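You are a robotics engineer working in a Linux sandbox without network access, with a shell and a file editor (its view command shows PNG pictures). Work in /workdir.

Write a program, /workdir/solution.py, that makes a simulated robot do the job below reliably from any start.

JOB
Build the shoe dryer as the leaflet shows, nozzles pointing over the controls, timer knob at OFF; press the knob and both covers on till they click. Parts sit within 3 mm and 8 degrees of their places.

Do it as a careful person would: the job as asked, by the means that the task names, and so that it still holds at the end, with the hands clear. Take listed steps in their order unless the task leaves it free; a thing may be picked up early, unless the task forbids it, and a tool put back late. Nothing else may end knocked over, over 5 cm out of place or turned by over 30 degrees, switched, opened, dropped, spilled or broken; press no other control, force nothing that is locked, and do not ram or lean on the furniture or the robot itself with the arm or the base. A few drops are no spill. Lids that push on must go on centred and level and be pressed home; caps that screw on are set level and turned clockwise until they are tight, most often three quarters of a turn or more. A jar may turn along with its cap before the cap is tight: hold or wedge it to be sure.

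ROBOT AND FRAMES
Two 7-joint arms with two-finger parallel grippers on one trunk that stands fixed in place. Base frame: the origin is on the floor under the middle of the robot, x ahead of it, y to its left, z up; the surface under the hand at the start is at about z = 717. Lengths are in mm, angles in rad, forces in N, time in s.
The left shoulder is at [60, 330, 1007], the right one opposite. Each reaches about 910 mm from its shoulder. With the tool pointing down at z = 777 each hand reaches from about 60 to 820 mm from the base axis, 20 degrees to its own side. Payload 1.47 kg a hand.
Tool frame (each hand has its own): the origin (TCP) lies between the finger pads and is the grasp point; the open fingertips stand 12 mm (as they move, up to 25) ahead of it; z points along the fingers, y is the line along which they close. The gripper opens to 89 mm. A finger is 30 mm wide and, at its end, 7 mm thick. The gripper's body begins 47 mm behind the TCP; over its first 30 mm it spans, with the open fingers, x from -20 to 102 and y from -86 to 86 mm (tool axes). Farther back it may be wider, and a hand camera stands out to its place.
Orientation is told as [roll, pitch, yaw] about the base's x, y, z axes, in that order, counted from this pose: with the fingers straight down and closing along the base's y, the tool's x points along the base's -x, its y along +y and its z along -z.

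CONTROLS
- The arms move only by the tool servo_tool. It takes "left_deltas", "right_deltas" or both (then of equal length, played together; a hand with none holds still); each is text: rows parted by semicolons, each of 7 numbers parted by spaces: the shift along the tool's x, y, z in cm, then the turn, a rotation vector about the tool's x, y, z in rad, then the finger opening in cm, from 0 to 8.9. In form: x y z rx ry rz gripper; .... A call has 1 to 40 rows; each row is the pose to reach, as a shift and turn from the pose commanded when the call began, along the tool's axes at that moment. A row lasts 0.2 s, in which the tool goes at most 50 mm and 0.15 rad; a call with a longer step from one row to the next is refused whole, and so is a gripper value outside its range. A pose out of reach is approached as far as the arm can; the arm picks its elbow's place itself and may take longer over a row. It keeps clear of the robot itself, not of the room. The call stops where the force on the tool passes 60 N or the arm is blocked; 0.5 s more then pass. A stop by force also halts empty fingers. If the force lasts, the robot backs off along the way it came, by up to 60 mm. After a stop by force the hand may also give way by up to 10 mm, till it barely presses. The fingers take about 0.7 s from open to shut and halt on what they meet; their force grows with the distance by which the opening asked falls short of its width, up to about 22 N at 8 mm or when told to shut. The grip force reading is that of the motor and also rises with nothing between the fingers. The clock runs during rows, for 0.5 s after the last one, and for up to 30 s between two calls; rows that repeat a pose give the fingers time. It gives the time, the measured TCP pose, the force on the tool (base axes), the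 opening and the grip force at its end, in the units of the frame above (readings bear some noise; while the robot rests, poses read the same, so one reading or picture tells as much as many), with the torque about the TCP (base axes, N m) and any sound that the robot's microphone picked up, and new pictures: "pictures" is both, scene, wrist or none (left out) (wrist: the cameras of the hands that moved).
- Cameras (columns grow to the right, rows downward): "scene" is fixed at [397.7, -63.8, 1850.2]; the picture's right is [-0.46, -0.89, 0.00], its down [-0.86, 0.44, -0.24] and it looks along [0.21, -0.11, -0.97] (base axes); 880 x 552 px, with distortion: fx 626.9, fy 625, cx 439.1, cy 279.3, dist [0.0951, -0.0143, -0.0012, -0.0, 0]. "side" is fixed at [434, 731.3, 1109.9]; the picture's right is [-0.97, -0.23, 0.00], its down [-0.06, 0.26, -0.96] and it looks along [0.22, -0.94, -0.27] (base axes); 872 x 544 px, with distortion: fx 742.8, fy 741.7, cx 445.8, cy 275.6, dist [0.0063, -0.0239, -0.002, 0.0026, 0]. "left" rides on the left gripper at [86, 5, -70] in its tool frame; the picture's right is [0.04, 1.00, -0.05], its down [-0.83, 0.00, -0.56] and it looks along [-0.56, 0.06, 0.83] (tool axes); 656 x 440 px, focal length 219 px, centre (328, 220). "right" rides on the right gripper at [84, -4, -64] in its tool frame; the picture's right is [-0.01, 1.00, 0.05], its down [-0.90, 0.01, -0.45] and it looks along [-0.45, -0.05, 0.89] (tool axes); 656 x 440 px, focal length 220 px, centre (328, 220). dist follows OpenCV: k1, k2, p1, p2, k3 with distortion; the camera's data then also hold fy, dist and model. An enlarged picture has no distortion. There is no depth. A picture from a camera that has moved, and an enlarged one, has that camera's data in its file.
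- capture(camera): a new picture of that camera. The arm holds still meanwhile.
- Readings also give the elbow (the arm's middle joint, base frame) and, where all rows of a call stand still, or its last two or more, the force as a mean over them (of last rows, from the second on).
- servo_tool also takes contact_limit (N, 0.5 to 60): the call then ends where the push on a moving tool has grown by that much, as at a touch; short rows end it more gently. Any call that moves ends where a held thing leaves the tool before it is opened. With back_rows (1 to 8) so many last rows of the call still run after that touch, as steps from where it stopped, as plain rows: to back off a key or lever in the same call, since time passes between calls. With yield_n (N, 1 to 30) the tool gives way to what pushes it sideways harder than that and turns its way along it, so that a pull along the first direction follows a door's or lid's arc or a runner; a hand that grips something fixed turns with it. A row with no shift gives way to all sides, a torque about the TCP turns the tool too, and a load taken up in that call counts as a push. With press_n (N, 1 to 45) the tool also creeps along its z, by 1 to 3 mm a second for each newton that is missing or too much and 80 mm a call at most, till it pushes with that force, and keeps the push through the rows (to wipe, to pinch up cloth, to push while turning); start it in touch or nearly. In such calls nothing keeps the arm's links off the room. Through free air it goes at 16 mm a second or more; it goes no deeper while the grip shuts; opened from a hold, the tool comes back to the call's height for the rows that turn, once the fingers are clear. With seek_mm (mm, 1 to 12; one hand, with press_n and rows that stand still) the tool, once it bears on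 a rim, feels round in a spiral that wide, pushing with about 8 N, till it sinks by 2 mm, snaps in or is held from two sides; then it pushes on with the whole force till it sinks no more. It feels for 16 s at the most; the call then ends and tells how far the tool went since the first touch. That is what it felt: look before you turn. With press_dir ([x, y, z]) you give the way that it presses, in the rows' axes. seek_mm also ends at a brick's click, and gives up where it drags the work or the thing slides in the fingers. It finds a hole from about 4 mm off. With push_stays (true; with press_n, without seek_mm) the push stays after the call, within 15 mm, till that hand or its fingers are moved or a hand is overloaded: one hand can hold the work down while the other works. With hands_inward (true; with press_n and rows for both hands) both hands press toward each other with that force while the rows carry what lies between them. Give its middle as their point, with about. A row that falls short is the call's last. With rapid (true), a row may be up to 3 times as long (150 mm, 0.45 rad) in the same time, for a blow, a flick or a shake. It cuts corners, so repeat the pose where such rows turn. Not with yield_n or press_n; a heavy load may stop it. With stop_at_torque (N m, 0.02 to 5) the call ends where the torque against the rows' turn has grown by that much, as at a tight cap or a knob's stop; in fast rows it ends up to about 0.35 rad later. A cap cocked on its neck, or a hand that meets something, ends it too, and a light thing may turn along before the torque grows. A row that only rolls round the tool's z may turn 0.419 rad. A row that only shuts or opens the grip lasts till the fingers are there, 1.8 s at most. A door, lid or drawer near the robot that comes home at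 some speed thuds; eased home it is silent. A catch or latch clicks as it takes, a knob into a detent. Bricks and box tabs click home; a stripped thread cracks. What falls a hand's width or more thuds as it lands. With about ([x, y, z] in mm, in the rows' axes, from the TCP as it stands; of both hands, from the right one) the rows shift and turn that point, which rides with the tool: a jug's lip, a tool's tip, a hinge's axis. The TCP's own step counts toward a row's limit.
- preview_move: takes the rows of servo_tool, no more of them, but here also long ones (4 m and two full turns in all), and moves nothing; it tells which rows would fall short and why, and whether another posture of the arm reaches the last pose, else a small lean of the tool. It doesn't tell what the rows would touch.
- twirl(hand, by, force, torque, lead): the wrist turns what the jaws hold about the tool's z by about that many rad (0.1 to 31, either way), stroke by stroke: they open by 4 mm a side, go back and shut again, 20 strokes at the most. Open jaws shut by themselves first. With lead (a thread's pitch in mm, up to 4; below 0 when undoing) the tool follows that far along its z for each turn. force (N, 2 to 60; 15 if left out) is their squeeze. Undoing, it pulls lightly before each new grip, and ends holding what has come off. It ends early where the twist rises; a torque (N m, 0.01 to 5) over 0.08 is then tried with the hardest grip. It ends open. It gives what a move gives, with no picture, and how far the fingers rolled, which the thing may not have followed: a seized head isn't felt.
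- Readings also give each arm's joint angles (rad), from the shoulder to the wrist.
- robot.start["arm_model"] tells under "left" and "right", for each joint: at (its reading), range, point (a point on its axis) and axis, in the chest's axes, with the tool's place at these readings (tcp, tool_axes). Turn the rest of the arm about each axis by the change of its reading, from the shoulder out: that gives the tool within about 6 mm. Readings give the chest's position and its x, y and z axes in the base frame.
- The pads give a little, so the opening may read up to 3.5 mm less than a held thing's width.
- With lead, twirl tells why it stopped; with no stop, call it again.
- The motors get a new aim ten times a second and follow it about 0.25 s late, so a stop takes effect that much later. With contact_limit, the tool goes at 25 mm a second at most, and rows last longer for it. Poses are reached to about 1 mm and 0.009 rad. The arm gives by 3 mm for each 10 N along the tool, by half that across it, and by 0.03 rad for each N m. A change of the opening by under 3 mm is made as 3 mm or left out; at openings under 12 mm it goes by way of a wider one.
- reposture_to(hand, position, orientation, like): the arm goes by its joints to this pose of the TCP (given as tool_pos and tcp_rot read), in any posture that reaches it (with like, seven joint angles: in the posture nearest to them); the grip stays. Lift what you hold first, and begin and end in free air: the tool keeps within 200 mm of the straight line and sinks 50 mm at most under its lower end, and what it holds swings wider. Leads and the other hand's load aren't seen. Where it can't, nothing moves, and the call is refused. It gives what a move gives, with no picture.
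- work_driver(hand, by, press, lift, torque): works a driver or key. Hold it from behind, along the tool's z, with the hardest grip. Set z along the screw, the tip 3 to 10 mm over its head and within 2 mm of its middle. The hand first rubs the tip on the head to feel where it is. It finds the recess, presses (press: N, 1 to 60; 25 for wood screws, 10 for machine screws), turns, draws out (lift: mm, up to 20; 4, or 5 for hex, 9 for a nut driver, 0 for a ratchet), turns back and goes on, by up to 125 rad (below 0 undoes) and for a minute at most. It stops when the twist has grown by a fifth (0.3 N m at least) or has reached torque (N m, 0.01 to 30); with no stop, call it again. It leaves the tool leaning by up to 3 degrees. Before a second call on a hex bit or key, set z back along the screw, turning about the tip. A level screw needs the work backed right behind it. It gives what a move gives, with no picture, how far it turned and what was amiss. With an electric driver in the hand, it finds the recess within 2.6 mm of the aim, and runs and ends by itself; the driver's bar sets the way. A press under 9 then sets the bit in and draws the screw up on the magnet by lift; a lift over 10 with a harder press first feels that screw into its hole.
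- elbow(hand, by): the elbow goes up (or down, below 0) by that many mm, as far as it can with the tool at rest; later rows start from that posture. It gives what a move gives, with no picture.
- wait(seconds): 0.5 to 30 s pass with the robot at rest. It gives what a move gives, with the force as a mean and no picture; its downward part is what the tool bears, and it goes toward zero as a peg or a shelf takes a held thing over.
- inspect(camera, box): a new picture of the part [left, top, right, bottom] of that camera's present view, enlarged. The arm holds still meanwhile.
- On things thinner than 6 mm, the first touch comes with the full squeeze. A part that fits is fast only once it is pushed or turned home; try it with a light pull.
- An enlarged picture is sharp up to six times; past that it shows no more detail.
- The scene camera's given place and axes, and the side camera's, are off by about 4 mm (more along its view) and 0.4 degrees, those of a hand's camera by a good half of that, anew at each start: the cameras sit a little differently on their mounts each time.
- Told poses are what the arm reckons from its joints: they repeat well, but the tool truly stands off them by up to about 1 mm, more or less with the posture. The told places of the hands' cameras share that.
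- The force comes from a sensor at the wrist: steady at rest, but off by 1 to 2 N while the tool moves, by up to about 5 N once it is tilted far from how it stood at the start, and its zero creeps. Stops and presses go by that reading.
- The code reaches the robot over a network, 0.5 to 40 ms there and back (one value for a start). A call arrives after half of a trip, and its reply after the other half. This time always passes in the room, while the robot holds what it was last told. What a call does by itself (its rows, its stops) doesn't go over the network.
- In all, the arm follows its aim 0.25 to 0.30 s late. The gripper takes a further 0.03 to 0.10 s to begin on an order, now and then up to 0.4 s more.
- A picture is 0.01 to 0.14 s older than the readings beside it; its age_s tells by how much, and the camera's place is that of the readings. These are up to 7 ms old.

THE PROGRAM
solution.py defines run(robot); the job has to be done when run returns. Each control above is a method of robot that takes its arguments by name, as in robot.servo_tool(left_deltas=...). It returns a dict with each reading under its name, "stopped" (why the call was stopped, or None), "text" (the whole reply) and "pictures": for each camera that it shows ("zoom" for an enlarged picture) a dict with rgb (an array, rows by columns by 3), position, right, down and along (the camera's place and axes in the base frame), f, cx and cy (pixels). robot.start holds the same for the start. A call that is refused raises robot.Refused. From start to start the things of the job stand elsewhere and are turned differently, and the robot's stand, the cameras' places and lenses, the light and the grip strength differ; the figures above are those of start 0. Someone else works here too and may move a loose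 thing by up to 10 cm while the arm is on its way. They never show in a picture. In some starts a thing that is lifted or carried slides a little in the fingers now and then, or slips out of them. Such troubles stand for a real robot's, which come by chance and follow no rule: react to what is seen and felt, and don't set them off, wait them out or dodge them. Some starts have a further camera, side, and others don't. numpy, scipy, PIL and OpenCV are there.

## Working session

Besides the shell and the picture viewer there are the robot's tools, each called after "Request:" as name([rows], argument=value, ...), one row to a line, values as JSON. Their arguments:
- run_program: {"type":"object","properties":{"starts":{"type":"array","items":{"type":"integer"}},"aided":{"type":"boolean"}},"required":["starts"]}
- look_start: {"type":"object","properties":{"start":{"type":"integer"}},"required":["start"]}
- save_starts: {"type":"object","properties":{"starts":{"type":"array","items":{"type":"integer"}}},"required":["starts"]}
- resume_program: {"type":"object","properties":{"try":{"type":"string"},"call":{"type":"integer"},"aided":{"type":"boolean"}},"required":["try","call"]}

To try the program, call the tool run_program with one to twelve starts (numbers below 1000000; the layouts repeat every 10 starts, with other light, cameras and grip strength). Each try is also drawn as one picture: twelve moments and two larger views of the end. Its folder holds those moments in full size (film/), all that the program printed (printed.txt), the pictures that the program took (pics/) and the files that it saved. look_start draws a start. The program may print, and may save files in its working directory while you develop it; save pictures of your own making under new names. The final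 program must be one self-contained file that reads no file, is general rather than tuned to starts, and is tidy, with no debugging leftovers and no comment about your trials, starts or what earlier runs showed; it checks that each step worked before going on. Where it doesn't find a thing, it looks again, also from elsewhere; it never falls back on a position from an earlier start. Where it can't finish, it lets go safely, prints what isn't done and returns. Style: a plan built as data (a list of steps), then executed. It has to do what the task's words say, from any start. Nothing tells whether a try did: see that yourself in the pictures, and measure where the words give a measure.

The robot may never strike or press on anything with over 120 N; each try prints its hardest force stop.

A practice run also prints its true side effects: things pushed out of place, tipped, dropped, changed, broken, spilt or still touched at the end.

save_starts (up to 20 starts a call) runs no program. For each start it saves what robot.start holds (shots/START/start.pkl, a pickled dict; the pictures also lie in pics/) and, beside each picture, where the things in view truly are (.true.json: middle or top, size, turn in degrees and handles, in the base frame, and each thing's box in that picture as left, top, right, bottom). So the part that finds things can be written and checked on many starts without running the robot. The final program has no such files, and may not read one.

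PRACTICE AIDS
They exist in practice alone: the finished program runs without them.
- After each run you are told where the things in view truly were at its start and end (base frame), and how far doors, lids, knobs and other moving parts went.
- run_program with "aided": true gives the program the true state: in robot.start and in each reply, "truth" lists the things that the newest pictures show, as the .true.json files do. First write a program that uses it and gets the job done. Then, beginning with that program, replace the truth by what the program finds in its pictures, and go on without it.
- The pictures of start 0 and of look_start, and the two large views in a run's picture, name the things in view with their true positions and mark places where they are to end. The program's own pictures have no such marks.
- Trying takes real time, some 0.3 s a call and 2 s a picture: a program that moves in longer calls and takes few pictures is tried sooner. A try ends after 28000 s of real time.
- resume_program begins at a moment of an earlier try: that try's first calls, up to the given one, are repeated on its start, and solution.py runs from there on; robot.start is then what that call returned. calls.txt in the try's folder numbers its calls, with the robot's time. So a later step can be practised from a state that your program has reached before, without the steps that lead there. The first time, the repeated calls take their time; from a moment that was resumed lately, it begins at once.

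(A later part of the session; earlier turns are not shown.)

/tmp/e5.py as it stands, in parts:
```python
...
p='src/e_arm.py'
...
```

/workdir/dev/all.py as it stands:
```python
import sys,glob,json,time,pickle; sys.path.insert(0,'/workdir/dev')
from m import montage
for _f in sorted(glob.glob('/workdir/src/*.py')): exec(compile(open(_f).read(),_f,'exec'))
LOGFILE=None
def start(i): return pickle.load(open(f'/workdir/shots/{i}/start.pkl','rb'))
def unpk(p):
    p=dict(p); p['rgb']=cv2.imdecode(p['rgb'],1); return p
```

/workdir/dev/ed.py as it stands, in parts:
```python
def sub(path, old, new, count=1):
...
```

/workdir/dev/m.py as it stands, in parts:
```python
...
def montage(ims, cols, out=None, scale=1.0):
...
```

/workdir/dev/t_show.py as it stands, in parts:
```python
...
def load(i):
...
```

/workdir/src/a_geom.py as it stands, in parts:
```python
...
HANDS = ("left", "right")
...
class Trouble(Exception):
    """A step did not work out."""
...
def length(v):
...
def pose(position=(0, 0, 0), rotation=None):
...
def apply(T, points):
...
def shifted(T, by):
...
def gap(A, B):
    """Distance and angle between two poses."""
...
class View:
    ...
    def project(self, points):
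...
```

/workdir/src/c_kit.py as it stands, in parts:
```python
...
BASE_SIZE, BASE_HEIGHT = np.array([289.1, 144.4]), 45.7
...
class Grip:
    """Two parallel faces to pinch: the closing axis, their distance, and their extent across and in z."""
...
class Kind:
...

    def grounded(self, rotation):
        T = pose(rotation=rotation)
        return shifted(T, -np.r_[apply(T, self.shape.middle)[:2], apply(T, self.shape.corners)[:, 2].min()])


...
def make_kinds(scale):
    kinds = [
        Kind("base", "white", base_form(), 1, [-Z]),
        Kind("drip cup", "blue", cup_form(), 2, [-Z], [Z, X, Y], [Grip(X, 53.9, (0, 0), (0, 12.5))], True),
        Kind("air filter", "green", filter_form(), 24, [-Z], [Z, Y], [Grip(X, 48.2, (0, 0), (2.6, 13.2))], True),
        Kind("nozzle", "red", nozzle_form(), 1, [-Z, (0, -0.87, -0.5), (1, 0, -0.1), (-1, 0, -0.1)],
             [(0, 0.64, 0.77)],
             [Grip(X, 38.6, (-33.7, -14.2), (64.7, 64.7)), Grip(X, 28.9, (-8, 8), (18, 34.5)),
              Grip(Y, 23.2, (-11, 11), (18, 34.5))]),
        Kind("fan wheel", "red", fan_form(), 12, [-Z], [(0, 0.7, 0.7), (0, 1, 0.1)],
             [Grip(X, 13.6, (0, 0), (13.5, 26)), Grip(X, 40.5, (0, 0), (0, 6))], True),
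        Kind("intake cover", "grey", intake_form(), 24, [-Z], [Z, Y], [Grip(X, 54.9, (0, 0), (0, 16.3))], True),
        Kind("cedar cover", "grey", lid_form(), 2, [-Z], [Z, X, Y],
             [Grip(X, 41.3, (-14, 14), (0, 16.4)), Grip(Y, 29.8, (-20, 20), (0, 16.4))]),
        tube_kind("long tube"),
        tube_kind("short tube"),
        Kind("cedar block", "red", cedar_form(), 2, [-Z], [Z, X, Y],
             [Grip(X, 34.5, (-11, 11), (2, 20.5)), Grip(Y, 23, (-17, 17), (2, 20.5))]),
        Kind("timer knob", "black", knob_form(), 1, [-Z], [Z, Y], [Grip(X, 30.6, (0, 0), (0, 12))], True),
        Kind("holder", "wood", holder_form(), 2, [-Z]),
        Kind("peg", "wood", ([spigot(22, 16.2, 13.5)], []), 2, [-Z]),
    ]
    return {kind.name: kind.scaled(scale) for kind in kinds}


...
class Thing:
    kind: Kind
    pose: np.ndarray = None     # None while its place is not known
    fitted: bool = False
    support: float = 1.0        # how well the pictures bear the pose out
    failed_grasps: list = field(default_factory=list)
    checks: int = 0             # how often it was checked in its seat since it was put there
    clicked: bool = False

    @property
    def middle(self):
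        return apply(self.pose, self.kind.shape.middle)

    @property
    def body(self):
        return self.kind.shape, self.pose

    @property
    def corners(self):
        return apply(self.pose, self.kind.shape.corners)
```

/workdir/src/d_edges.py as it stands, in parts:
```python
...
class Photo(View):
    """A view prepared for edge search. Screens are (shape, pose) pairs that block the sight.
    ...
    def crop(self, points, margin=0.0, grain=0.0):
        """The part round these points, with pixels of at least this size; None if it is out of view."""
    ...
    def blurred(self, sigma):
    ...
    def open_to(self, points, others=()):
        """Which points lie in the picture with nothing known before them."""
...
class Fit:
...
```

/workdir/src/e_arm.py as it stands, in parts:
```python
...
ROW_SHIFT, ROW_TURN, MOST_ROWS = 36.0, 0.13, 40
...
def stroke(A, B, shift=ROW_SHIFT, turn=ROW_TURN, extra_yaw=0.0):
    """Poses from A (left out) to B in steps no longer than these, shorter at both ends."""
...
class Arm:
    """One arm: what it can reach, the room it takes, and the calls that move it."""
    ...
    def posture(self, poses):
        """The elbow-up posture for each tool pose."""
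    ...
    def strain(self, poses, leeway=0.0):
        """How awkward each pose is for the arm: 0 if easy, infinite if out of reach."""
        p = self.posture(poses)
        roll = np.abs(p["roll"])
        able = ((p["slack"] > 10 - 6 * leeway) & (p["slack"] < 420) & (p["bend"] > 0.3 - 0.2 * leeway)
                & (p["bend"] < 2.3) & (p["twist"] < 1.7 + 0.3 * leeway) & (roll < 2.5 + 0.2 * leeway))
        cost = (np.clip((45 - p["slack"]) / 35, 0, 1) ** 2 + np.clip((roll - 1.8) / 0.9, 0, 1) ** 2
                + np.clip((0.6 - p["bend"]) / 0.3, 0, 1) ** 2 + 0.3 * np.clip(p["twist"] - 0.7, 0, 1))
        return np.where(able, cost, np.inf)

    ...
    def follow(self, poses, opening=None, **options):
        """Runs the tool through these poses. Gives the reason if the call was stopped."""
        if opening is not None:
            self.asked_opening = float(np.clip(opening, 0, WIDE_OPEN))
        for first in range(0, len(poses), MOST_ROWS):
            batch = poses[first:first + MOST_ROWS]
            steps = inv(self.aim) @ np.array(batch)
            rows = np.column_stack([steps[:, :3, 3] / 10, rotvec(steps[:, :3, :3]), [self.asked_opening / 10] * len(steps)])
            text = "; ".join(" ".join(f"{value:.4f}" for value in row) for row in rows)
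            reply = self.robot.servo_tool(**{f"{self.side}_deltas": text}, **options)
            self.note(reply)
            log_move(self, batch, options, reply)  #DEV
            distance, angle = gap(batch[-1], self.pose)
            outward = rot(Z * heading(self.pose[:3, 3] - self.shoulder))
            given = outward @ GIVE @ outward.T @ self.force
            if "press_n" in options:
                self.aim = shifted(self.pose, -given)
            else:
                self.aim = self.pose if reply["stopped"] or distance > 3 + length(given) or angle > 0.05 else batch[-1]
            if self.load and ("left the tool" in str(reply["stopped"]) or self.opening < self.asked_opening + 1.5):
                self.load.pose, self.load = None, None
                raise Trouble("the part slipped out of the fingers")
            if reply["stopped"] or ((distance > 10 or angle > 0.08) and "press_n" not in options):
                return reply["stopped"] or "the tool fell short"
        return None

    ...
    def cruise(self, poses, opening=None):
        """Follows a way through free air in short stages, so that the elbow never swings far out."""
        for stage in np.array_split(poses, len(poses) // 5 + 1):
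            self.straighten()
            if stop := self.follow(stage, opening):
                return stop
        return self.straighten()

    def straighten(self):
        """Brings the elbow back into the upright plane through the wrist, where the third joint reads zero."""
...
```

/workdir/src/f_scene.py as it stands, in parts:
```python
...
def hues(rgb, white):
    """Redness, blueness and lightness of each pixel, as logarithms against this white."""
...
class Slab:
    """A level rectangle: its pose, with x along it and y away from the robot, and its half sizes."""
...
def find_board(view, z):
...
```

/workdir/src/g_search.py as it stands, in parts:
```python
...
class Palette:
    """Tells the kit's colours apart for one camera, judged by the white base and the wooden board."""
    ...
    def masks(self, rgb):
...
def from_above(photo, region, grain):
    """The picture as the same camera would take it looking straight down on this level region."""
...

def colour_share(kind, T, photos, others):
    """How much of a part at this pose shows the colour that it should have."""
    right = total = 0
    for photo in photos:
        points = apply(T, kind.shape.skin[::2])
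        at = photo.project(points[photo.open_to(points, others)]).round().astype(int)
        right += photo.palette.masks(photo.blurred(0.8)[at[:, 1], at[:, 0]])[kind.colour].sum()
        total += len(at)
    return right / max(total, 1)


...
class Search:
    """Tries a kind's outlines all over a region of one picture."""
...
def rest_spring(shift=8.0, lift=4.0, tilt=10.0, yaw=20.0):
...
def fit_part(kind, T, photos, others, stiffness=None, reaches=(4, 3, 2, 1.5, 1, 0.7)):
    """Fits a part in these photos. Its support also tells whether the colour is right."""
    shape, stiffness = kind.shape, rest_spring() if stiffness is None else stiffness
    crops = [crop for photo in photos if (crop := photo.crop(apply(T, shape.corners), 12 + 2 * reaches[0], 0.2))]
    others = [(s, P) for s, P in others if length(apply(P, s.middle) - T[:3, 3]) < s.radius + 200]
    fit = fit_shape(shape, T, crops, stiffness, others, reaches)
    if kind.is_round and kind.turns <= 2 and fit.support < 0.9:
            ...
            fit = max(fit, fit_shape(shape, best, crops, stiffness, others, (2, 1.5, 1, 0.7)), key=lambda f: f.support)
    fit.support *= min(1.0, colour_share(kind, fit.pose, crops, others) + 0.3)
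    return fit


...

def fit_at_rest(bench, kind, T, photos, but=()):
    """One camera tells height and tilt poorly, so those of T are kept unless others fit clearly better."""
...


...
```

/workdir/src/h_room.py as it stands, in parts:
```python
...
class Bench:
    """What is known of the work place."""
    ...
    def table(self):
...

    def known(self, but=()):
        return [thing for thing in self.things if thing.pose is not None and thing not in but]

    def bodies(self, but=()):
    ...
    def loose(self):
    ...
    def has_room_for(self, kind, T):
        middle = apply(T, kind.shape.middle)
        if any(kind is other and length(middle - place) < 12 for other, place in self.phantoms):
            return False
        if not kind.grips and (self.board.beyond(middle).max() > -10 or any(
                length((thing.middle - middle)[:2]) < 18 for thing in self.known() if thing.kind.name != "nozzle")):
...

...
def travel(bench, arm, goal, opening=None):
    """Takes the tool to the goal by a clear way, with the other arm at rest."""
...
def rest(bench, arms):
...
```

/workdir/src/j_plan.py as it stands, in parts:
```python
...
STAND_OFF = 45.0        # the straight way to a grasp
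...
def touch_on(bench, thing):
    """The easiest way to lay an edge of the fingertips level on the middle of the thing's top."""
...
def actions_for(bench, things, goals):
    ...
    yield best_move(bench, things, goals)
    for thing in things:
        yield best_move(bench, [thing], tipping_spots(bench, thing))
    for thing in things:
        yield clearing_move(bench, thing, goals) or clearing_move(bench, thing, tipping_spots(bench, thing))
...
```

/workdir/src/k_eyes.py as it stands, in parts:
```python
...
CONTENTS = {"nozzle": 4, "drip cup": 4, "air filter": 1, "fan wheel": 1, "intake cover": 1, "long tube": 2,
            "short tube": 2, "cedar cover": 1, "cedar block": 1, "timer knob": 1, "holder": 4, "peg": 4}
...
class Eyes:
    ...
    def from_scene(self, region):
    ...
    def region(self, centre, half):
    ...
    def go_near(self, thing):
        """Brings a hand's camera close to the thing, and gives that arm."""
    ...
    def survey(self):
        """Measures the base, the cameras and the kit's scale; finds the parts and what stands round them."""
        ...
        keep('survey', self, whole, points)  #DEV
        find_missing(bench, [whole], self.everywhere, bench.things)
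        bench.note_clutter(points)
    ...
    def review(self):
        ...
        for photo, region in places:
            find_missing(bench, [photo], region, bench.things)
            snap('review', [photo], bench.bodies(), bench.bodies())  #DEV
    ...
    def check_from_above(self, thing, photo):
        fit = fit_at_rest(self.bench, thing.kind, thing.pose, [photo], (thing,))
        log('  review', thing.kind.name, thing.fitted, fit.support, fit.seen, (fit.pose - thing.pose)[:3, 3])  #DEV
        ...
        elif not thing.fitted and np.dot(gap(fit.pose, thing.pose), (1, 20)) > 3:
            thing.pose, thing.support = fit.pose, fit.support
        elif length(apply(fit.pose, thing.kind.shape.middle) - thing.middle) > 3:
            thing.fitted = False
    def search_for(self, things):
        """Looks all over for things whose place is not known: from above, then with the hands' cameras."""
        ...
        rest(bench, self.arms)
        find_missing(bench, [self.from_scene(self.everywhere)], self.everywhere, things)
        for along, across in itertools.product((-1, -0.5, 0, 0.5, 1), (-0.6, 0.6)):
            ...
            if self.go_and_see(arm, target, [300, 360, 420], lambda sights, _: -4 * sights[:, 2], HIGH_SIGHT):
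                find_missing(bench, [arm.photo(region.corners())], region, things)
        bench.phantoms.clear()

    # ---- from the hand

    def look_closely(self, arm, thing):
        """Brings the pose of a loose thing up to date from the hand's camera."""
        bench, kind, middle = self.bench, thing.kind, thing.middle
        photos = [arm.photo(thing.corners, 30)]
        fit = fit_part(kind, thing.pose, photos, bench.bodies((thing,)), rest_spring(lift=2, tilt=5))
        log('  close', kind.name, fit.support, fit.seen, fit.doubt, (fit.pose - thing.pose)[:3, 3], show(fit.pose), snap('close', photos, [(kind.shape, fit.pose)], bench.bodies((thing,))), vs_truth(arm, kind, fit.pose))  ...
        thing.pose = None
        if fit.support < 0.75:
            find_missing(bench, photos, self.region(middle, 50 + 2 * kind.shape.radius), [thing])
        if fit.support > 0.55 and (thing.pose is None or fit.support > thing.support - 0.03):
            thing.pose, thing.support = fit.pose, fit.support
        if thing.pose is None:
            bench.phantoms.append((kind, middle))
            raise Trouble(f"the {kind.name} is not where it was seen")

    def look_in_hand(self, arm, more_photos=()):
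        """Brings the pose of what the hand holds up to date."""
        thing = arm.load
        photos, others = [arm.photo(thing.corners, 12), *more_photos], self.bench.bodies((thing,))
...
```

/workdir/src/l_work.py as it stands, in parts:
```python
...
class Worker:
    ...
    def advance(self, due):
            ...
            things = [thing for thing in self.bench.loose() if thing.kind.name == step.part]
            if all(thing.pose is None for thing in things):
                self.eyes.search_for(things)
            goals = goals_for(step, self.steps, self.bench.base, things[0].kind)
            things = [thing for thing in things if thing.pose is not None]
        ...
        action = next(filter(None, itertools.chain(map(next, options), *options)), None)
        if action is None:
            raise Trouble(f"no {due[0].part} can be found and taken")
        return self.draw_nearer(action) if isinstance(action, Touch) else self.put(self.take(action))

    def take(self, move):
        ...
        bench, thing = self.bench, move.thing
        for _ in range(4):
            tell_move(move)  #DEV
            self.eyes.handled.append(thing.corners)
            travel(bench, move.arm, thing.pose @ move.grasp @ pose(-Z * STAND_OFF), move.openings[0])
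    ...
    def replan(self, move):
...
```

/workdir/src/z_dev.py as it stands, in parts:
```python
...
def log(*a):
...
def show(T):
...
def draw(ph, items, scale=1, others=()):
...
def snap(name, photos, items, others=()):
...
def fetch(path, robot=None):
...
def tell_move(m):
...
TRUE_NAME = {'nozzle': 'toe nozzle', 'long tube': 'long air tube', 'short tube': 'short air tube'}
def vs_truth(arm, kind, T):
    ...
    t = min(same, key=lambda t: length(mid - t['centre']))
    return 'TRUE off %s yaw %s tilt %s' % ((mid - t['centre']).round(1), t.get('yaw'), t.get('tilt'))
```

```bash
cd /workdir && grep -hE "misfit" runs/016_*/log.txt | sed -e 's/^ *[0-9]* *misfit //' -e 's/TRUE off//' -e 's/ \+/ /g' | sort | cut -c1-110 | awk '{k=$1" "$2; if (c[k]++<7) print}'
```

```text
air filter 0.93 550.40 [-0.1 -0.17 -0.28] [-0.42 0.07 0. ] 23 [-0.4 -0.1 -0.5] yaw 164.0 tilt 0
air filter 0.93 652.80 [-0.24 -0.03 0.04] [-0.27 -0.02 0. ] 23 [ 2.2 1.5 -1.7] yaw 139.0 tilt 0
air filter 0.95 524.80 [-0.15 0.36 -0.42] [ 0.19 -0.14 0. ] 30 [-0.6 0.4 -2.8] yaw 72.0 tilt 0
air filter 0.95 659.20 [ 0.3 -0.35 -0.26] [ 0.05 -0. 0. ] 30 [-0.2 0.8 -1. ] yaw -18.0 tilt 0
air filter 0.96 659.20 [ 0.01 -0.24 0.11] [-0.24 0.07 -0. ] 23 [-0.5 -1. 1.7] yaw -178.0 tilt 0
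cedar block 0.93 205.44 [ 0.65 -0.42 0.31] [-0.25 0.47 0.3 ] 12 [ 1.3 0.2 -2.2] yaw -79.0 tilt 0
cedar block 0.94 211.84 [ 0.73 -0.37 0.61] [-0.93 0.23 0.33] 7 [ 2.3 0.4 -1.7] yaw -86.0 tilt 0
cedar block 0.94 211.84 [0.56 0.15 0.24] [ 0.29 -0.25 0.24] 7 [-0.1 -0.6 0.1] yaw 100.0 tilt 0
cedar block 0.94 218.24 [-0.12 -0.73 0.32] [0.1 0.6 0.2] 7 [-0.1 0.1 2.1] yaw -85.0 tilt 0
cedar block 0.94 224.64 [0.45 0.33 0.74] [-0.95 -0.09 -0.3 ] 7 [0.3 0.6 1. ] yaw 100.0 tilt 0
cedar cover 0.89 792.32 [0.01 0.04 1.89] [ 0.16 0.43 -0.1 ] 54 
cedar cover 0.92 796.16 [ 0.39 -0.63 1.59] [-0.15 -0.15 -0.2 ] 42 
cedar cover 0.94 493.44 [-0.03 -0.2 0.72] [-0.06 0.12 0.26] 43 
cedar cover 0.94 755.52 [-0.03 0.02 0.44] [ 0.17 0.02 -0.07] 56 
cedar cover 0.95 653.44 [-0.08 -0.81 0.03] [-0.22 -0.63 -0.06] 44 
cedar cover 0.96 792.32 [0.18 0.02 1.84] [-0.02 0.07 0.32] 41 
cedar cover 0.96 792.96 [0.28 0.02 1.71] [-0.05 0.13 -0.54] 35 
drip cup 0.92 723.84 [-0.08 -0.07 -0.09] [ 0.13 -0.01 0. ] 75 [-0.2 -0.1 -1.2] yaw -80.0 tilt 0
drip cup 0.92 755.84 [-0.07 -0.18 -0.07] [-0.23 -0.04 -0. ] 84 [ 0.4 0.8 -0.9] yaw -81.0 tilt 0
drip cup 0.92 763.52 [ 0.04 -0.27 -0.43] [-0.27 -0.12 -0. ] 106 [-0.6 0.6 -1. ] yaw -81.0 tilt 0
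drip cup 0.93 501.12 [ 0.26 0.36 -0.1 ] [ 0.07 0.03 -0. ] 89 [-0.1 1.1 -3. ] yaw 101.0 tilt 0
drip cup 0.93 723.84 [ 0.07 0.32 -0.2 ] [-0.31 -0.04 -0. ] 70 [-1.1 -0.4 1.7] yaw -85.0 tilt 0
drip cup 0.95 571.52 [-0.12 0.32 0.01] [-0.34 0.04 -0. ] 100 [ 0.8 0.1 -0.4] yaw 100.0 tilt 0
drip cup 0.95 581.12 [-0.17 0.31 -0.03] [-0.18 0.07 -0. ] 122 [ 0.4 -0. -3. ] yaw -79.0 tilt 0
fan wheel 0.78 560.64 [ 0.1 0.11 -0.47] [ 0.02 -0.23 -0. ] 21 [-0.5 0.4 -2.4] yaw 127.0 tilt 0
fan wheel 0.81 1390.72 [-0.01 -0.15 -0.56] [0.4 0.08 0. ] 15 [ 0.2 -0.1 -0.8] yaw -20.0 tilt 0
fan wheel 0.82 1440.96 [-0.1 -0.25 -0.39] [ 0.19 -0.14 0. ] 15 [ 1.2 -2.3 -1.8] yaw 126.0 tilt 0
fan wheel 0.93 186.88 [-0.09 0.07 -0.38] [-0.26 0.21 0. ] 21 [-0.2 -0.7 -0.4] yaw -108.0 tilt 0
fan wheel 0.94 199.04 [-0.22 -0.05 -0.21] [ 0.77 0.39 -0. ] 15 [ 0. -0.2 1.5] yaw 122.0 tilt 0
intake cover 0.95 1147.20 [-0.07 -0.07 0.14] [0. 0.19 0. ] 53 [ 0.5 -0.1 -0.1] yaw -102.0 tilt 0
intake cover 0.96 1804.80 [ 0.19 -0.15 1.21] [-0.02 0.32 0. ] 51 [-0.2 -0.3 -1. ] yaw -102.0 tilt 0
intake cover 0.96 1913.60 [ 0.15 0.04 -0.02] [-0.03 -0.03 0. ] 65 [-0.2 0.5 -0.6] yaw 143.0 tilt 0
intake cover 0.97 1787.20 [0.81 0.11 1.15] [-0.01 -0.02 0. ] 45 [ 0.1 0.7 -2.7] yaw -11.0 tilt 0
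intake cover 0.97 1907.20 [-0.03 -0.11 0.34] [-0.15 0.02 0. ] 50 [-0.5 -0.5 1.9] yaw -59.0 tilt 0
intake cover 0.97 1913.60 [ 0.14 -0.04 -0.14] [0.01 0.17 0. ] 47 [ 0.4 2.3 -2.1] yaw -11.0 tilt 0
intake cover 0.98 1792.00 [ 0.08 -0.02 0.3 ] [-0.18 0.03 0. ] 53 [ 0.2 -0.1 -2.7] yaw -4.0 tilt 0
long tube 0.86 832.64 [ 0.38 -0.1 0.05] [ 0.11 0.07 -0.14] 110 [-1. -1.4 1.6] yaw 94.0 tilt 0
long tube 0.88 769.92 [ 0.45 0.43 -0.18] [-0.08 -0.13 -0.39] 146 [ 0.5 0.7 -2.8] yaw -79.0 tilt 0
long tube 0.88 805.44 [ 0.02 -0.23 0.11] [ 0. -0. -0.19] 118 [-0.8 -1.1 1.7] yaw 94.0 tilt 0
long tube 0.92 703.04 [ 0.86 -0.03 -0.48] [-0.21 0.08 -0.21] 154 [ 0.9 0.5 -3.7] yaw 101.0 tilt 0
long tube 0.96 276.48 [-0.46 -0.15 0.64] [ 0.29 0.16 -0.43] 141 [-0.4 -0. -0. ] yaw 99.0 tilt 0
long tube 0.98 805.12 [ 0.02 0.21 -0.07] [ 0.03 0.31 -0.26] 133 [ 0.2 -0.3 -0.7] yaw 100.0 tilt 0
nozzle 0.92 510.40 [-0.02 0.23 0.72] [-0.36 0.59 0.08] 180 [-0.1 -0.8 2.6] yaw -85.0 tilt 0
nozzle 0.98 459.20 [ 0.28 -0. 1.42] [ 0.06 0.24 -0.22] 125 [-0.2 -1.1 3. ] yaw -85.0 tilt 0
nozzle 0.98 481.60 [-0.07 -0.12 1.28] [ 0.07 -0.03 0. ] 158 [ 0.2 -0.8 3. ] yaw -85.0 tilt 0
nozzle 0.99 457.60 [-0.34 0.97 1.7 ] [ 0.03 -0.12 0.04] 143 [-0.1 1. 3.3] yaw -85.0 tilt 0
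short tube 0.94 558.72 [ 0.28 -0.16 0.54] [ 0.02 -0.01 0.09] 131 [ 1.6 0.4 -2. ] yaw 101.0 tilt 0
short tube 0.97 225.28 [-0.29 -0.04 0.6 ] [ 0.55 0.08 -0.24] 94 [-0.8 -1.4 1.7] yaw -86.0 tilt 0
short tube 0.97 262.40 [-0.19 0.28 0.93] [ 0.31 -0.25 -0.16] 123 [-0.2 -0. 0. ] yaw 100.0 tilt 0
short tube 0.97 612.48 [ 0.16 -0.21 0.62] [-0.05 0.12 -0.22] 118 [ 0.9 -0.2 0. ] yaw -80.0 tilt 0
short tube 0.97 620.16 [-0.27 0.21 0.9 ] [ 0.06 -0.01 0.06] 102 [-1.1 0.6 1.6] yaw 95.0 tilt 0
timer knob 0.93 332.80 [-0.01 -0.09 1.89] [-0.6 -0.09 1.16] 43 
timer knob 0.93 332.80 [-0.06 -0.08 0.66] [-0.18 -0.29 0.13] 45 
timer knob 0.95 230.40 [-0.27 -0.29 0.03] [-0.42 -0.33 -0.5 ] 71 
timer knob 0.95 332.80 [-0.03 0.09 0.74] [-0.28 0.05 -1.39] 33 
timer knob 0.96 236.80 [-0.11 -0.59 1.28] [-0.57 -0.66 -0.62] 69 
timer knob 0.96 240.00 [ 0.09 -0.18 1.33] [-0.12 -0.3 0.27] 33 
timer knob 0.96 339.20 [ 0.02 -0.14 1.89] [-0.39 -0.16 -0.37] 31 
```

```bash
cd /workdir && python3 - <<'E'
exec(open('/workdir/dev/ed.py').read())
# --- search
sub('src/g_search.py','''def colour_share(kind, T, photos, others):
    """How much of a part at this pose shows the colour that it should have."""
    right = total = 0
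    for photo in photos:
        points = apply(T, kind.shape.skin[::2])
        at = photo.project(points[photo.open_to(points, others)]).round().astype(int)
        right += photo.palette.masks(photo.blurred(0.8)[at[:, 1], at[:, 0]])[kind.colour].sum()
        total += len(at)
    return right / max(total, 1)
''','''def credit(bench, kind, fit, photo):
    """How far a find is to be believed: by its edges, its colour, how much of it shows, and earlier looks."""
    points = apply(fit.pose, kind.shape.skin[::2])
    showing = photo.open_to(points, bench.bodies())
    if not showing.any():
        return 0.0
    at = photo.project(points[showing]).round().astype(int)
    coloured = photo.palette.masks(photo.blurred(0.8)[at[:, 1], at[:, 0]])[kind.colour].mean()
    refuted = sum(kind is other and length(points.mean(0) - place) < 20 for other, place in bench.phantoms)
    return fit.support * min(1, coloured + 0.3) * min(1, showing.mean() + (0.35 if kind.grips else 0.7)) - 0.08 * refuted
''')
sub('src/g_search.py','''    """Fits a part in these photos. Its support also tells whether the colour is right."""
''','''    """Fits a part in these photos; a round one is also turned till its slot or mark fits."""
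''')
sub('src/g_search.py','''    fit.support *= min(1.0, colour_share(kind, fit.pose, crops, others) + 0.3)
''','')
s=open('/workdir/src/g_search.py').read()
a=s.index('def fit_at_rest(')
s=s[:a]+'''def fit_from_around(kind, T, photos, others, stiffness):
    """Like fit_part, but also from starts a little aside, as one edge is easily taken for the next."""
    best = Fit(T, -1.0, 0.0, np.inf)
    for offset in sorted(itertools.product((0, 3.5, -3.5), (0, 3.5, -3.5), [0]), key=length):
        if best.support < 0.85:
            fit = fit_part(kind, shifted(T, offset), photos, others, stiffness)
            best = fit if fit.support > best.support + 0.02 else best
    return best


def fit_at_rest(bench, kind, T, photo, but=(), fitter=fit_part):
    """One camera tells height and tilt poorly, so those of T are kept unless others fit clearly better."""
    others = bench.bodies(but)
    fit = fitter(kind, T, [photo], others, rest_spring(lift=0.2, tilt=0.3, yaw=20 if kind.grips else 1))
    if kind.grips and fit.support < 0.88:
        free = fit_part(kind, T, [photo], others)
        if free.support > fit.support + 0.05:
            sight = photo.eye - free.pose[:3, 3]
            fit, fit.pose = free, shifted(free.pose, sight * bench.sunk(kind.shape, free.pose) / sight[2])
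    return fit


def find_missing(bench, photo, region, things, least=0.0):
    """Looks in this region of the photo for those of the things whose place is not known."""
    search = None
    kinds = list(dict.fromkeys(thing.kind for thing in things))
    for unusual, kind in itertools.product((False, True), kinds):
        missing = [thing for thing in things if thing.kind is kind and thing.pose is None]
        if not missing or (unusual and not kind.grips):
            continue
        search = search or Search(bench, photo, region)
        guesses = (T for T in search.guesses(kind, kind.rests[:None if unusual else len(kind.usual)])
                   if bench.has_room_for(kind, T))
        fits = [fit_at_rest(bench, kind, T, photo) for T in itertools.islice(guesses, 4 * len(missing) + 4)]
        credits = [credit(bench, kind, fit, photo) - 0.05 * (not kind.lies_as_usual(fit.pose)) for fit in fits]
        enough = max(least, 0.7 if not unusual else 0.62 if kind.colour == "grey" else 0.53)
        for belief, fit in sorted(zip(credits, fits), key=lambda pair: -pair[0]):
            if belief > 0.45 and bench.has_room_for(kind, fit.pose) and kind.grips and (unusual or not missing or belief < 0.75): log('     found', kind.name, unusual, len(missing), belief, fit.support, fit.seen, show(fit.pose))  #DEV
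            if missing and belief > enough and bench.has_room_for(kind, fit.pose):
                missing.pop().pose, search = fit.pose, None
'''
open('/workdir/src/g_search.py','w').write(s)
sub('src/c_kit.py','''    def grounded(self, rotation):''','''    def lies_as_usual(self, T):
        return any(rest[2, :3] @ T[2, :3] > 0.8 for rest in self.rests[:len(self.usual)])

    def grounded(self, rotation):''')
sub('src/c_kit.py','''    support: float = 1.0        # how well the pictures bear the pose out
''','')
sub('src/c_kit.py','Grip(X, 30.6, (0, 0), (0, 12))','Grip(X, 30.6, (0, 0), (0, 14.5))')
# --- bench
sub('src/h_room.py','''        if any(kind is other and length(middle - place) < 12 for other, place in self.phantoms):
            return False
''','')
sub('src/h_room.py','''    def known(self, but=()):''','''    def sunk(self, shape, T):
        """How deep a shape at this pose reaches into the board or the table."""
        corners = apply(T, shape.corners)
        return -np.minimum(corners[:, 2] - self.table, self.board.distance(corners)).min(initial=0)

    def known(self, but=()):''')
# --- eyes
sub('src/k_eyes.py','find_missing(bench, [whole], self.everywhere, bench.things)','find_missing(bench, whole, self.everywhere, bench.things)')
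sub('src/k_eyes.py','find_missing(bench, [photo], region, bench.things)','find_missing(bench, photo, region, bench.things)')
sub('src/k_eyes.py','fit = fit_at_rest(self.bench, thing.kind, thing.pose, [photo], (thing,))','fit = fit_at_rest(self.bench, thing.kind, thing.pose, photo, (thing,), fit_part if thing.fitted else fit_from_around)')
sub('src/k_eyes.py','''            thing.pose, thing.support = fit.pose, fit.support
        elif length''','''            thing.pose = fit.pose
        elif length''')
sub('src/k_eyes.py','find_missing(bench, [self.from_scene(self.everywhere)], self.everywhere, things)','find_missing(bench, self.from_scene(self.everywhere), self.everywhere, things)')
sub('src/k_eyes.py','''                find_missing(bench, [arm.photo(region.corners())], region, things)
        bench.phantoms.clear()
''','''                find_missing(bench, arm.photo(region.corners()), region, things)

    def look_again(self, things):
        """Takes a fresh and close look at things that could not be found or taken."""
        for thing in things:
            with contextlib.suppress(Trouble):
                if thing.pose is not None:
                    self.look_closely(self.go_near(thing), thing)
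        if missing := [thing for thing in things if thing.pose is None]:
            self.search_for(missing)
''')
s=open('/workdir/src/k_eyes.py').read()
a=s.index('    def look_closely('); b=s.index('    def look_in_hand(')
s=s[:a]+'''    def look_closely(self, arm, thing):
        """Brings the pose of a loose thing up to date from the hand's camera."""
        bench, kind, middle = self.bench, thing.kind, thing.middle
        self.handled.append(thing.corners)
        photo = arm.photo(thing.corners, 30)
        fit = fit_from_around(kind, thing.pose, [photo], bench.bodies((thing,)), rest_spring(lift=2, tilt=5))
        log('  close', kind.name, fit.support, fit.seen, fit.doubt, (fit.pose - thing.pose)[:3, 3], show(fit.pose), snap('close', [photo], [(kind.shape, fit.pose)], bench.bodies((thing,))), vs_truth(arm, kind, fit.pose))  #DEV
        thing.pose = None
        if fit.support < 0.75:
            find_missing(bench, photo, self.region(middle, 30 + 2 * kind.shape.radius), [thing], max(fit.support, 0.68))
        if thing.pose is None and fit.support > 0.5:
            thing.pose = shifted(fit.pose, Z * bench.sunk(kind.shape, fit.pose))
        if thing.pose is None:
            bench.phantoms.append((kind, middle))
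            thing.failed_grasps.append(arm.pose)
            raise Trouble(f"the {kind.name} is not where it was seen")

'''+s[b:]
open('/workdir/src/k_eyes.py','w').write(s)
# --- work
sub('src/l_work.py','''            if all(thing.pose is None for thing in things):
                self.eyes.search_for(things)
''','')
sub('src/l_work.py','''        if action is None:
            raise Trouble(f"no {due[0].part} can be found and taken")
''','''        if action is None:
            self.eyes.look_again([thing for thing in self.bench.loose() if any(step.part == thing.kind.name for step in due)])
            raise Trouble(f"no {due[0].part} could be found and taken")
''')
s=open('/workdir/src/l_work.py').read()
a=s.index('        for _ in range(4):\n            tell_move'); b=s.index('        tell_move(move)  #DEV\n        arm, goal')
s=s[:a]+'''        for tolerance in (1.5, 3, 5, 5):
            tell_move(move)  #DEV
            travel(bench, move.arm, thing.pose @ move.grasp @ pose(-Z * STAND_OFF), move.openings[0])
            self.eyes.look_closely(move.arm, thing)
            if np.dot(gap(thing.pose @ move.grasp, move.source.pose @ move.grasp), (1, 20)) > tolerance:
                move = self.replan(move)
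            distance, angle = gap(move.arm.pose, thing.pose @ move.grasp @ pose(-Z * STAND_OFF))
            if distance < 12 and angle < 0.2:
                break
        else:
            raise Trouble(f"the {thing.kind.name} does not look the same twice")
'''+s[b:]
open('/workdir/src/l_work.py','w').write(s)
sub('src/j_plan.py','''    for thing in things:
        yield touch_on(bench, thing)''','''    for thing in things:
        if all(length((thing.middle - arm.shoulder)[:2]) > 720 for arm in bench.arms):
            yield touch_on(bench, thing)''')
# --- arm
sub('src/e_arm.py','''(p["slack"] < 420) & (p["bend"] > 0.3 - 0.2 * leeway)
                & (p["bend"] < 2.3) & (p["twist"] < 1.7 + 0.3 * leeway) & (roll < 2.5 + 0.2 * leeway))''','''(p["slack"] < 420) & (roll < 2.5 + 0.2 * leeway)
                & (p["bend"] > np.maximum(0.3, 0.36 * p["twist"]) - 0.2 * leeway) & (p["bend"] < 2.3)
                & (p["twist"] < 1.7 + 0.3 * leeway))''')
sub('src/e_arm.py','''        for stage in np.array_split(poses, len(poses) // 5 + 1):
            self.straighten()
            if stop := self.follow(stage, opening):
''','''        hinges = self.posture(np.array([self.aim, *poses]))["hinge"]
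        swung = np.cumsum(np.maximum(length(np.diff(hinges, axis=0)), 0.05))
        for stage in np.split(np.array(poses), np.flatnonzero(np.diff(swung // 0.31)) + 1):
            self.straighten()
            if stop := self.follow(stage, opening):
''')
sub('src/e_arm.py','''        for first in range(0, len(poses), MOST_ROWS):
''','''        if np.any(np.array(gap(self.aim, poses[0])) > (48, 0.145)):
            poses = [*stroke(self.aim, poses[0]), *poses[1:]]
        for first in range(0, len(poses), MOST_ROWS):
''')
E
grep -n "support" src/*.py | grep -E "thing\.support|t\.support" | grep -v "fit\.support\|best\.support"; cat dev/t_find.py | head -40
```

```text
exec(open('/workdir/dev/all.py').read())
COUNT={'nozzle':4,'drip cup':4,'air filter':1,'fan wheel':1,'intake cover':1,'long tube':2,'short tube':2,'cedar cover':1,'cedar block':1,'timer knob':1,'holder':4,'peg':4}
class R0:
    def __init__(s,st): s.start=st
def setup(i):
    D=pickle.load(open(f'runs/007_start{i}/survey.pkl','rb')); B,sc,C=pickle.load(open(f'runs/007_start{i}/cal.pkl','rb')); K=make_kinds(sc)
    st=D['start']; st['pictures']={c:unpk(p) for c,p in st['pictures'].items()}
    M=Photo(unpk(D['mosaic']),C['scene']); ph=Photo(unpk(D['scene']),C['scene'])
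    bench=Bench([Arm(R0(st),s) for s in HANDS],find_board(ph,B[2,3]-BASE_HEIGHT*sc)); bench.base=Thing(K['base'],B,True)
    bench.things=[bench.base]+[Thing(K[n]) for n,c in COUNT.items() for _ in range(c)]
    M.palette=Palette([M],bench.deck,bench.board)
    return D,K,M,bench
if __name__=='__main__':
    ims=[]
    for i in map(int,sys.argv[1:]):
        D,K,M,bench=setup(i); t=time.time(); print(i,M.palette.white,np.round(M.palette.wood,2))
        region=Slab(bench.board.pose,bench.board.half+[170,110])
        find_missing(bench,[M],region,bench.things)
        print(i,'missing',[t_.kind.name for t_ in bench.things if t_.pose is None],'%.1f'%(time.time()-t))
        for tr in D['start']['truth'] if 0 else []: print(tr)
        pickle.dump([(t_.kind.name,t_.pose) for t_ in bench.things],open(f'runs/007_start{i}/things.pkl','wb'))
        fl=from_above(M,Slab(bench.board.pose@pose([40,0,0]),bench.board.half+[90,50]),0.55); ims.append(draw(fl,bench.bodies(),1,bench.bodies()))
    montage(ims,1,'v/a.png')
```

```bash
cd /workdir && cat > dev/t_find.py <<'E'
exec(open('/workdir/dev/all.py').read())
import os
class R0:
    def __init__(s,st): s.start=st
def setup(run):
    if os.path.exists(f'/workdir/runs/{run}/ck/survey.pkl'):
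        eyes,whole,pts=fetch(f'/workdir/runs/{run}/ck/survey.pkl'); return whole,eyes.bench
    D=pickle.load(open(f'runs/{run}/survey.pkl','rb')); B,sc,C=pickle.load(open(f'runs/{run}/cal.pkl','rb')); K=make_kinds(sc)
    st=D['start']; st['pictures']={c:unpk(p) for c,p in st['pictures'].items()}
    M=Photo(unpk(D['mosaic']),C['scene']); ph=Photo(unpk(D['scene']),C['scene'])
    bench=Bench([Arm(R0(st),s) for s in HANDS],find_board(ph,B[2,3]-BASE_HEIGHT*sc)); bench.base=Thing(K['base'],B)
    bench.things=[bench.base]+[Thing(K[n]) for n,c in CONTENTS.items() for _ in range(c)]
    M.palette=Palette([M],bench.deck,bench.board)
    return M,bench
def truth(s):
    out=[]
    for f in glob.glob(f'/workdir/shots/{s}/pics/*.true.json'):
        tr=json.load(open(f)); out+=tr['things'] if isinstance(tr,dict) else tr
    return out
if __name__=='__main__':
    for run in sys.argv[1:]:
        M,b=setup(run); t=time.time(); lines=[]
        log=lambda *a: lines.append(a)
        find_missing(b,M,Slab(b.board.pose,b.board.half+[180,120]),b.things)
        tr=truth(int(run.split('start')[1])); bad=[]
        for th in b.loose():
            if th.pose is None: bad.append('MISSING '+th.kind.name); continue
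            same=[u for u in tr if u['name']==TRUE_NAME.get(th.kind.name,th.kind.name) and 'centre' in u]
            tilt=np.degrees(np.arccos(th.pose[2,2].clip(-1,1)))
            if not same:
                if tilt>20: bad.append('%s tilt %d'%(th.kind.name,tilt))
                continue
            u=min(same,key=lambda u: length(th.middle-u['centre']))
            if length(th.middle-u['centre'])>8 or abs(tilt-u.get('tilt',0))>10: bad.append('%s off %s tilt %d/%d'%(th.kind.name,(th.middle-u['centre']).round(),tilt,u.get('tilt',0)))
        print(run,'%.0fs'%(time.time()-t),bad, sorted({(l[1][:7],l[3],round(float(l[4]),2),round(float(l[5]),2)) for l in lines if l[4]>0.5}), flush=True)
        fl=from_above(M,Slab(b.board.pose,b.board.half+[90,70]),0.65); cv2.imwrite(f'/workdir/v/find_{run}.jpg',draw(fl,b.bodies(),1,b.bodies()))
E
(python3 dev/t_find.py $(ls runs | grep 007_) > /tmp/f1.txt 2>&1 &  python3 dev/t_find.py 012_start0 012_start13 $(ls runs | grep 016_) > /tmp/f2.txt 2>&1; wait); cat /tmp/f1.txt /tmp/f2.txt | cut -c1-400
```

```text
007_start10 18s [] [('fan whe', 1, 0.75, 0.75), ('long tu', 0, 0.51, 0.51), ('long tu', 0, 0.53, 0.53)]
007_start11 22s [] [('cedar b', 0, 0.5, 0.5), ('cedar b', 0, 0.53, 0.53), ('cedar b', 0, 0.54, 0.54), ('fan whe', 1, 0.72, 0.72), ('long tu', 0, 0.62, 0.62), ('nozzle', 1, 0.54, 0.54), ('nozzle', 1, 0.71, 0.83), ('nozzle', 2, 0.75, 0.75), ('short t', 0, 0.51, 0.51), ('short t', 0, 0.54, 0.54), ('timer k', 1, 0.67, 0.97), ('timer k', 1, 0.68, 0.97)]
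Traceback (most recent call last):
  File "/workdir/dev/t_find.py", line 22, in <module>
    M,b=setup(run); t=time.time(); lines=[]
        ~~~~~^^^^^
  File "/workdir/dev/t_find.py", line 8, in setup
    D=pickle.load(open(f'runs/{run}/survey.pkl','rb')); B,sc,C=pickle.load(open(f'runs/{run}/cal.pkl','rb')); K=make_kinds(sc)
                                                                           ~~~~^^^^^^^^^^^^^^^^^^^^^^^^^^^^
FileNotFoundError: [Errno 2] No such file or directory: 'runs/007_start12/cal.pkl'
012_start0 17s [] [('fan whe', 1, 0.68, 0.68), ('long tu', 0, 0.52, 0.53)]
012_start13 19s [] [('fan whe', 1, 0.71, 0.71), ('long tu', 0, 0.53, 0.53), ('short t', 0, 0.66, 0.66)]
016_start11 18s [] [('cedar b', 0, 0.52, 0.52), ('cedar b', 0, 0.56, 0.56), ('fan whe', 1, 0.71, 0.71), ('nozzle', 0, 0.5, 0.5), ('nozzle', 1, 0.65, 0.79), ('nozzle', 2, 0.74, 0.74)]
016_start12 19s [] [('fan whe', 1, 0.73, 0.73), ('long tu', 0, 0.53, 0.53), ('long tu', 0, 0.54, 0.54), ('short t', 0, 0.54, 0.54), ('short t', 0, 0.55, 0.55), ('short t', 0, 0.75, 0.75), ('timer k', 1, 0.67, 0.85), ('timer k', 1, 0.67, 0.86)]
016_start15 20s ['fan wheel off [ 1.  1. -1.] tilt 137/16'] [('cedar b', 0, 0.55, 0.55), ('fan whe', 1, 0.68, 0.73), ('long tu', 0, 0.51, 0.51), ('nozzle', 1, 0.83, 0.86), ('short t', 0, 0.5, 0.5), ('short t', 0, 0.69, 0.69)]
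016_start18 17s ['nozzle off [ 2. -0. -6.] tilt 60/50'] [('nozzle', 1, 0.65, 0.65), ('nozzle', 2, 0.72, 0.72), ('short t', 0, 0.55, 0.55), ('short t', 0, 0.57, 0.57)]
016_start19 15s [] [('air fil', 1, 0.72, 0.72), ('fan whe', 1, 0.74, 0.74), ('nozzle', 1, 0.73, 0.73), ('nozzle', 2, 0.73, 0.73)]
```

```bash
cd /workdir && grep -n -A6 "^def hues" src/f_scene.py; cat > /tmp/d3.py <<'E'
__name__='x'
exec(open('/workdir/dev/t_find.py').read())
ims=[]
for run in ['016_start15','016_start12','007_start11','016_start18','016_start19','012_start0']:
    M,b=setup(run); log=lambda *a: None
    ths=[t for t in b.things if t.kind.name in('timer knob','fan wheel')]
    find_missing(b,M,Slab(b.board.pose,b.board.half+[180,120]),ths)
    for t in ths:
        c=M.crop(t.corners,15); ims.append(cv2.resize(c.rgb[...,::-1],(220,220),interpolation=cv2.INTER_CUBIC))
        if t.kind.name=='timer knob':
            at=M.project(apply(t.pose,t.kind.shape.skin)).astype(int); px=M.blurred(0.8)[at[:,1],at[:,0]]
            print(run,np.median(px,0),np.percentile(hues(px,M.palette.white),[10,50,90],axis=1).T.round(2).tolist(),np.round(M.palette.wood,2),{k:float(v.mean().round(2)) for k,v in M.palette.masks(px).items()})
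montage(ims,6,'v/a.jpg')
E
python3 /tmp/d3.py
```

```text
7:def hues(rgb, white):
8-    """Redness, blueness and lightness of each pixel, as logarithms against this white."""
9-    r, g, b = np.moveaxis(np.log((rgb + 4.0) / (np.asarray(white, np.float32) + 4.0)), -1, 0)
10-    return r - g, b - g, (r + g + b) / 3
11-
12-
13-def disc(diameter):
016_start15 [42.3  39.31 37.79] [[-0.02, 0.03, 0.15], [-0.18, 0.0, 0.05], [-1.5, -1.31, -0.98]] [ 0.22 -0.21 -0.44] {'red': 0.0, 'blue': 0.0, 'green': 0.0, 'wood': 0.27, 'grey': 0.67, 'black': 0.65, 'white': 0.02}
016_start12 [35.47 38.41 37.17] [[-0.05, 0.03, 0.14], [-0.32, -0.05, 0.1], [-1.69, -1.41, -0.95]] [ 0.16 -0.25 -0.61] {'red': 0.0, 'blue': 0.0, 'green': 0.0, 'wood': 0.4, 'grey': 0.56, 'black': 0.52, 'white': 0.02}
007_start11 [79.09 81.94 85.61] [[-0.04, -0.03, -0.02], [0.05, 0.06, 0.06], [-1.37, -0.87, -0.64]] [ 0.18 -0.3  -0.54] {'red': 0.0, 'blue': 0.0, 'green': 0.0, 'wood': 0.0, 'grey': 1.0, 'black': 0.66, 'white': 0.0}
016_start18 [56.91 57.51 52.6 ] [[-0.05, -0.02, 0.04], [0.01, 0.07, 0.1], [-1.54, -1.28, -1.04]] [ 0.11 -0.24 -0.49] {'red': 0.0, 'blue': 0.0, 'green': 0.0, 'wood': 0.0, 'grey': 1.0, 'black': 0.99, 'white': 0.01}
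016_start19 [44.48 38.15 34.19] [[-0.04, 0.04, 0.11], [-0.23, -0.09, 0.03], [-1.78, -1.51, -1.02]] [ 0.15 -0.27 -0.41] {'red': 0.0, 'blue': 0.0, 'green': 0.0, 'wood': 0.4, 'grey': 0.53, 'black': 0.5, 'white': 0.01}
012_start0 [50.36 52.08 55.14] [[-0.04, -0.01, 0.12], [-0.18, 0.05, 0.09], [-1.46, -1.28, -1.01]] [ 0.15 -0.19 -0.41] {'red': 0.0, 'blue': 0.0, 'green': 0.0, 'wood': 0.24, 'grey': 0.73, 'black': 0.71, 'white': 0.01}
```

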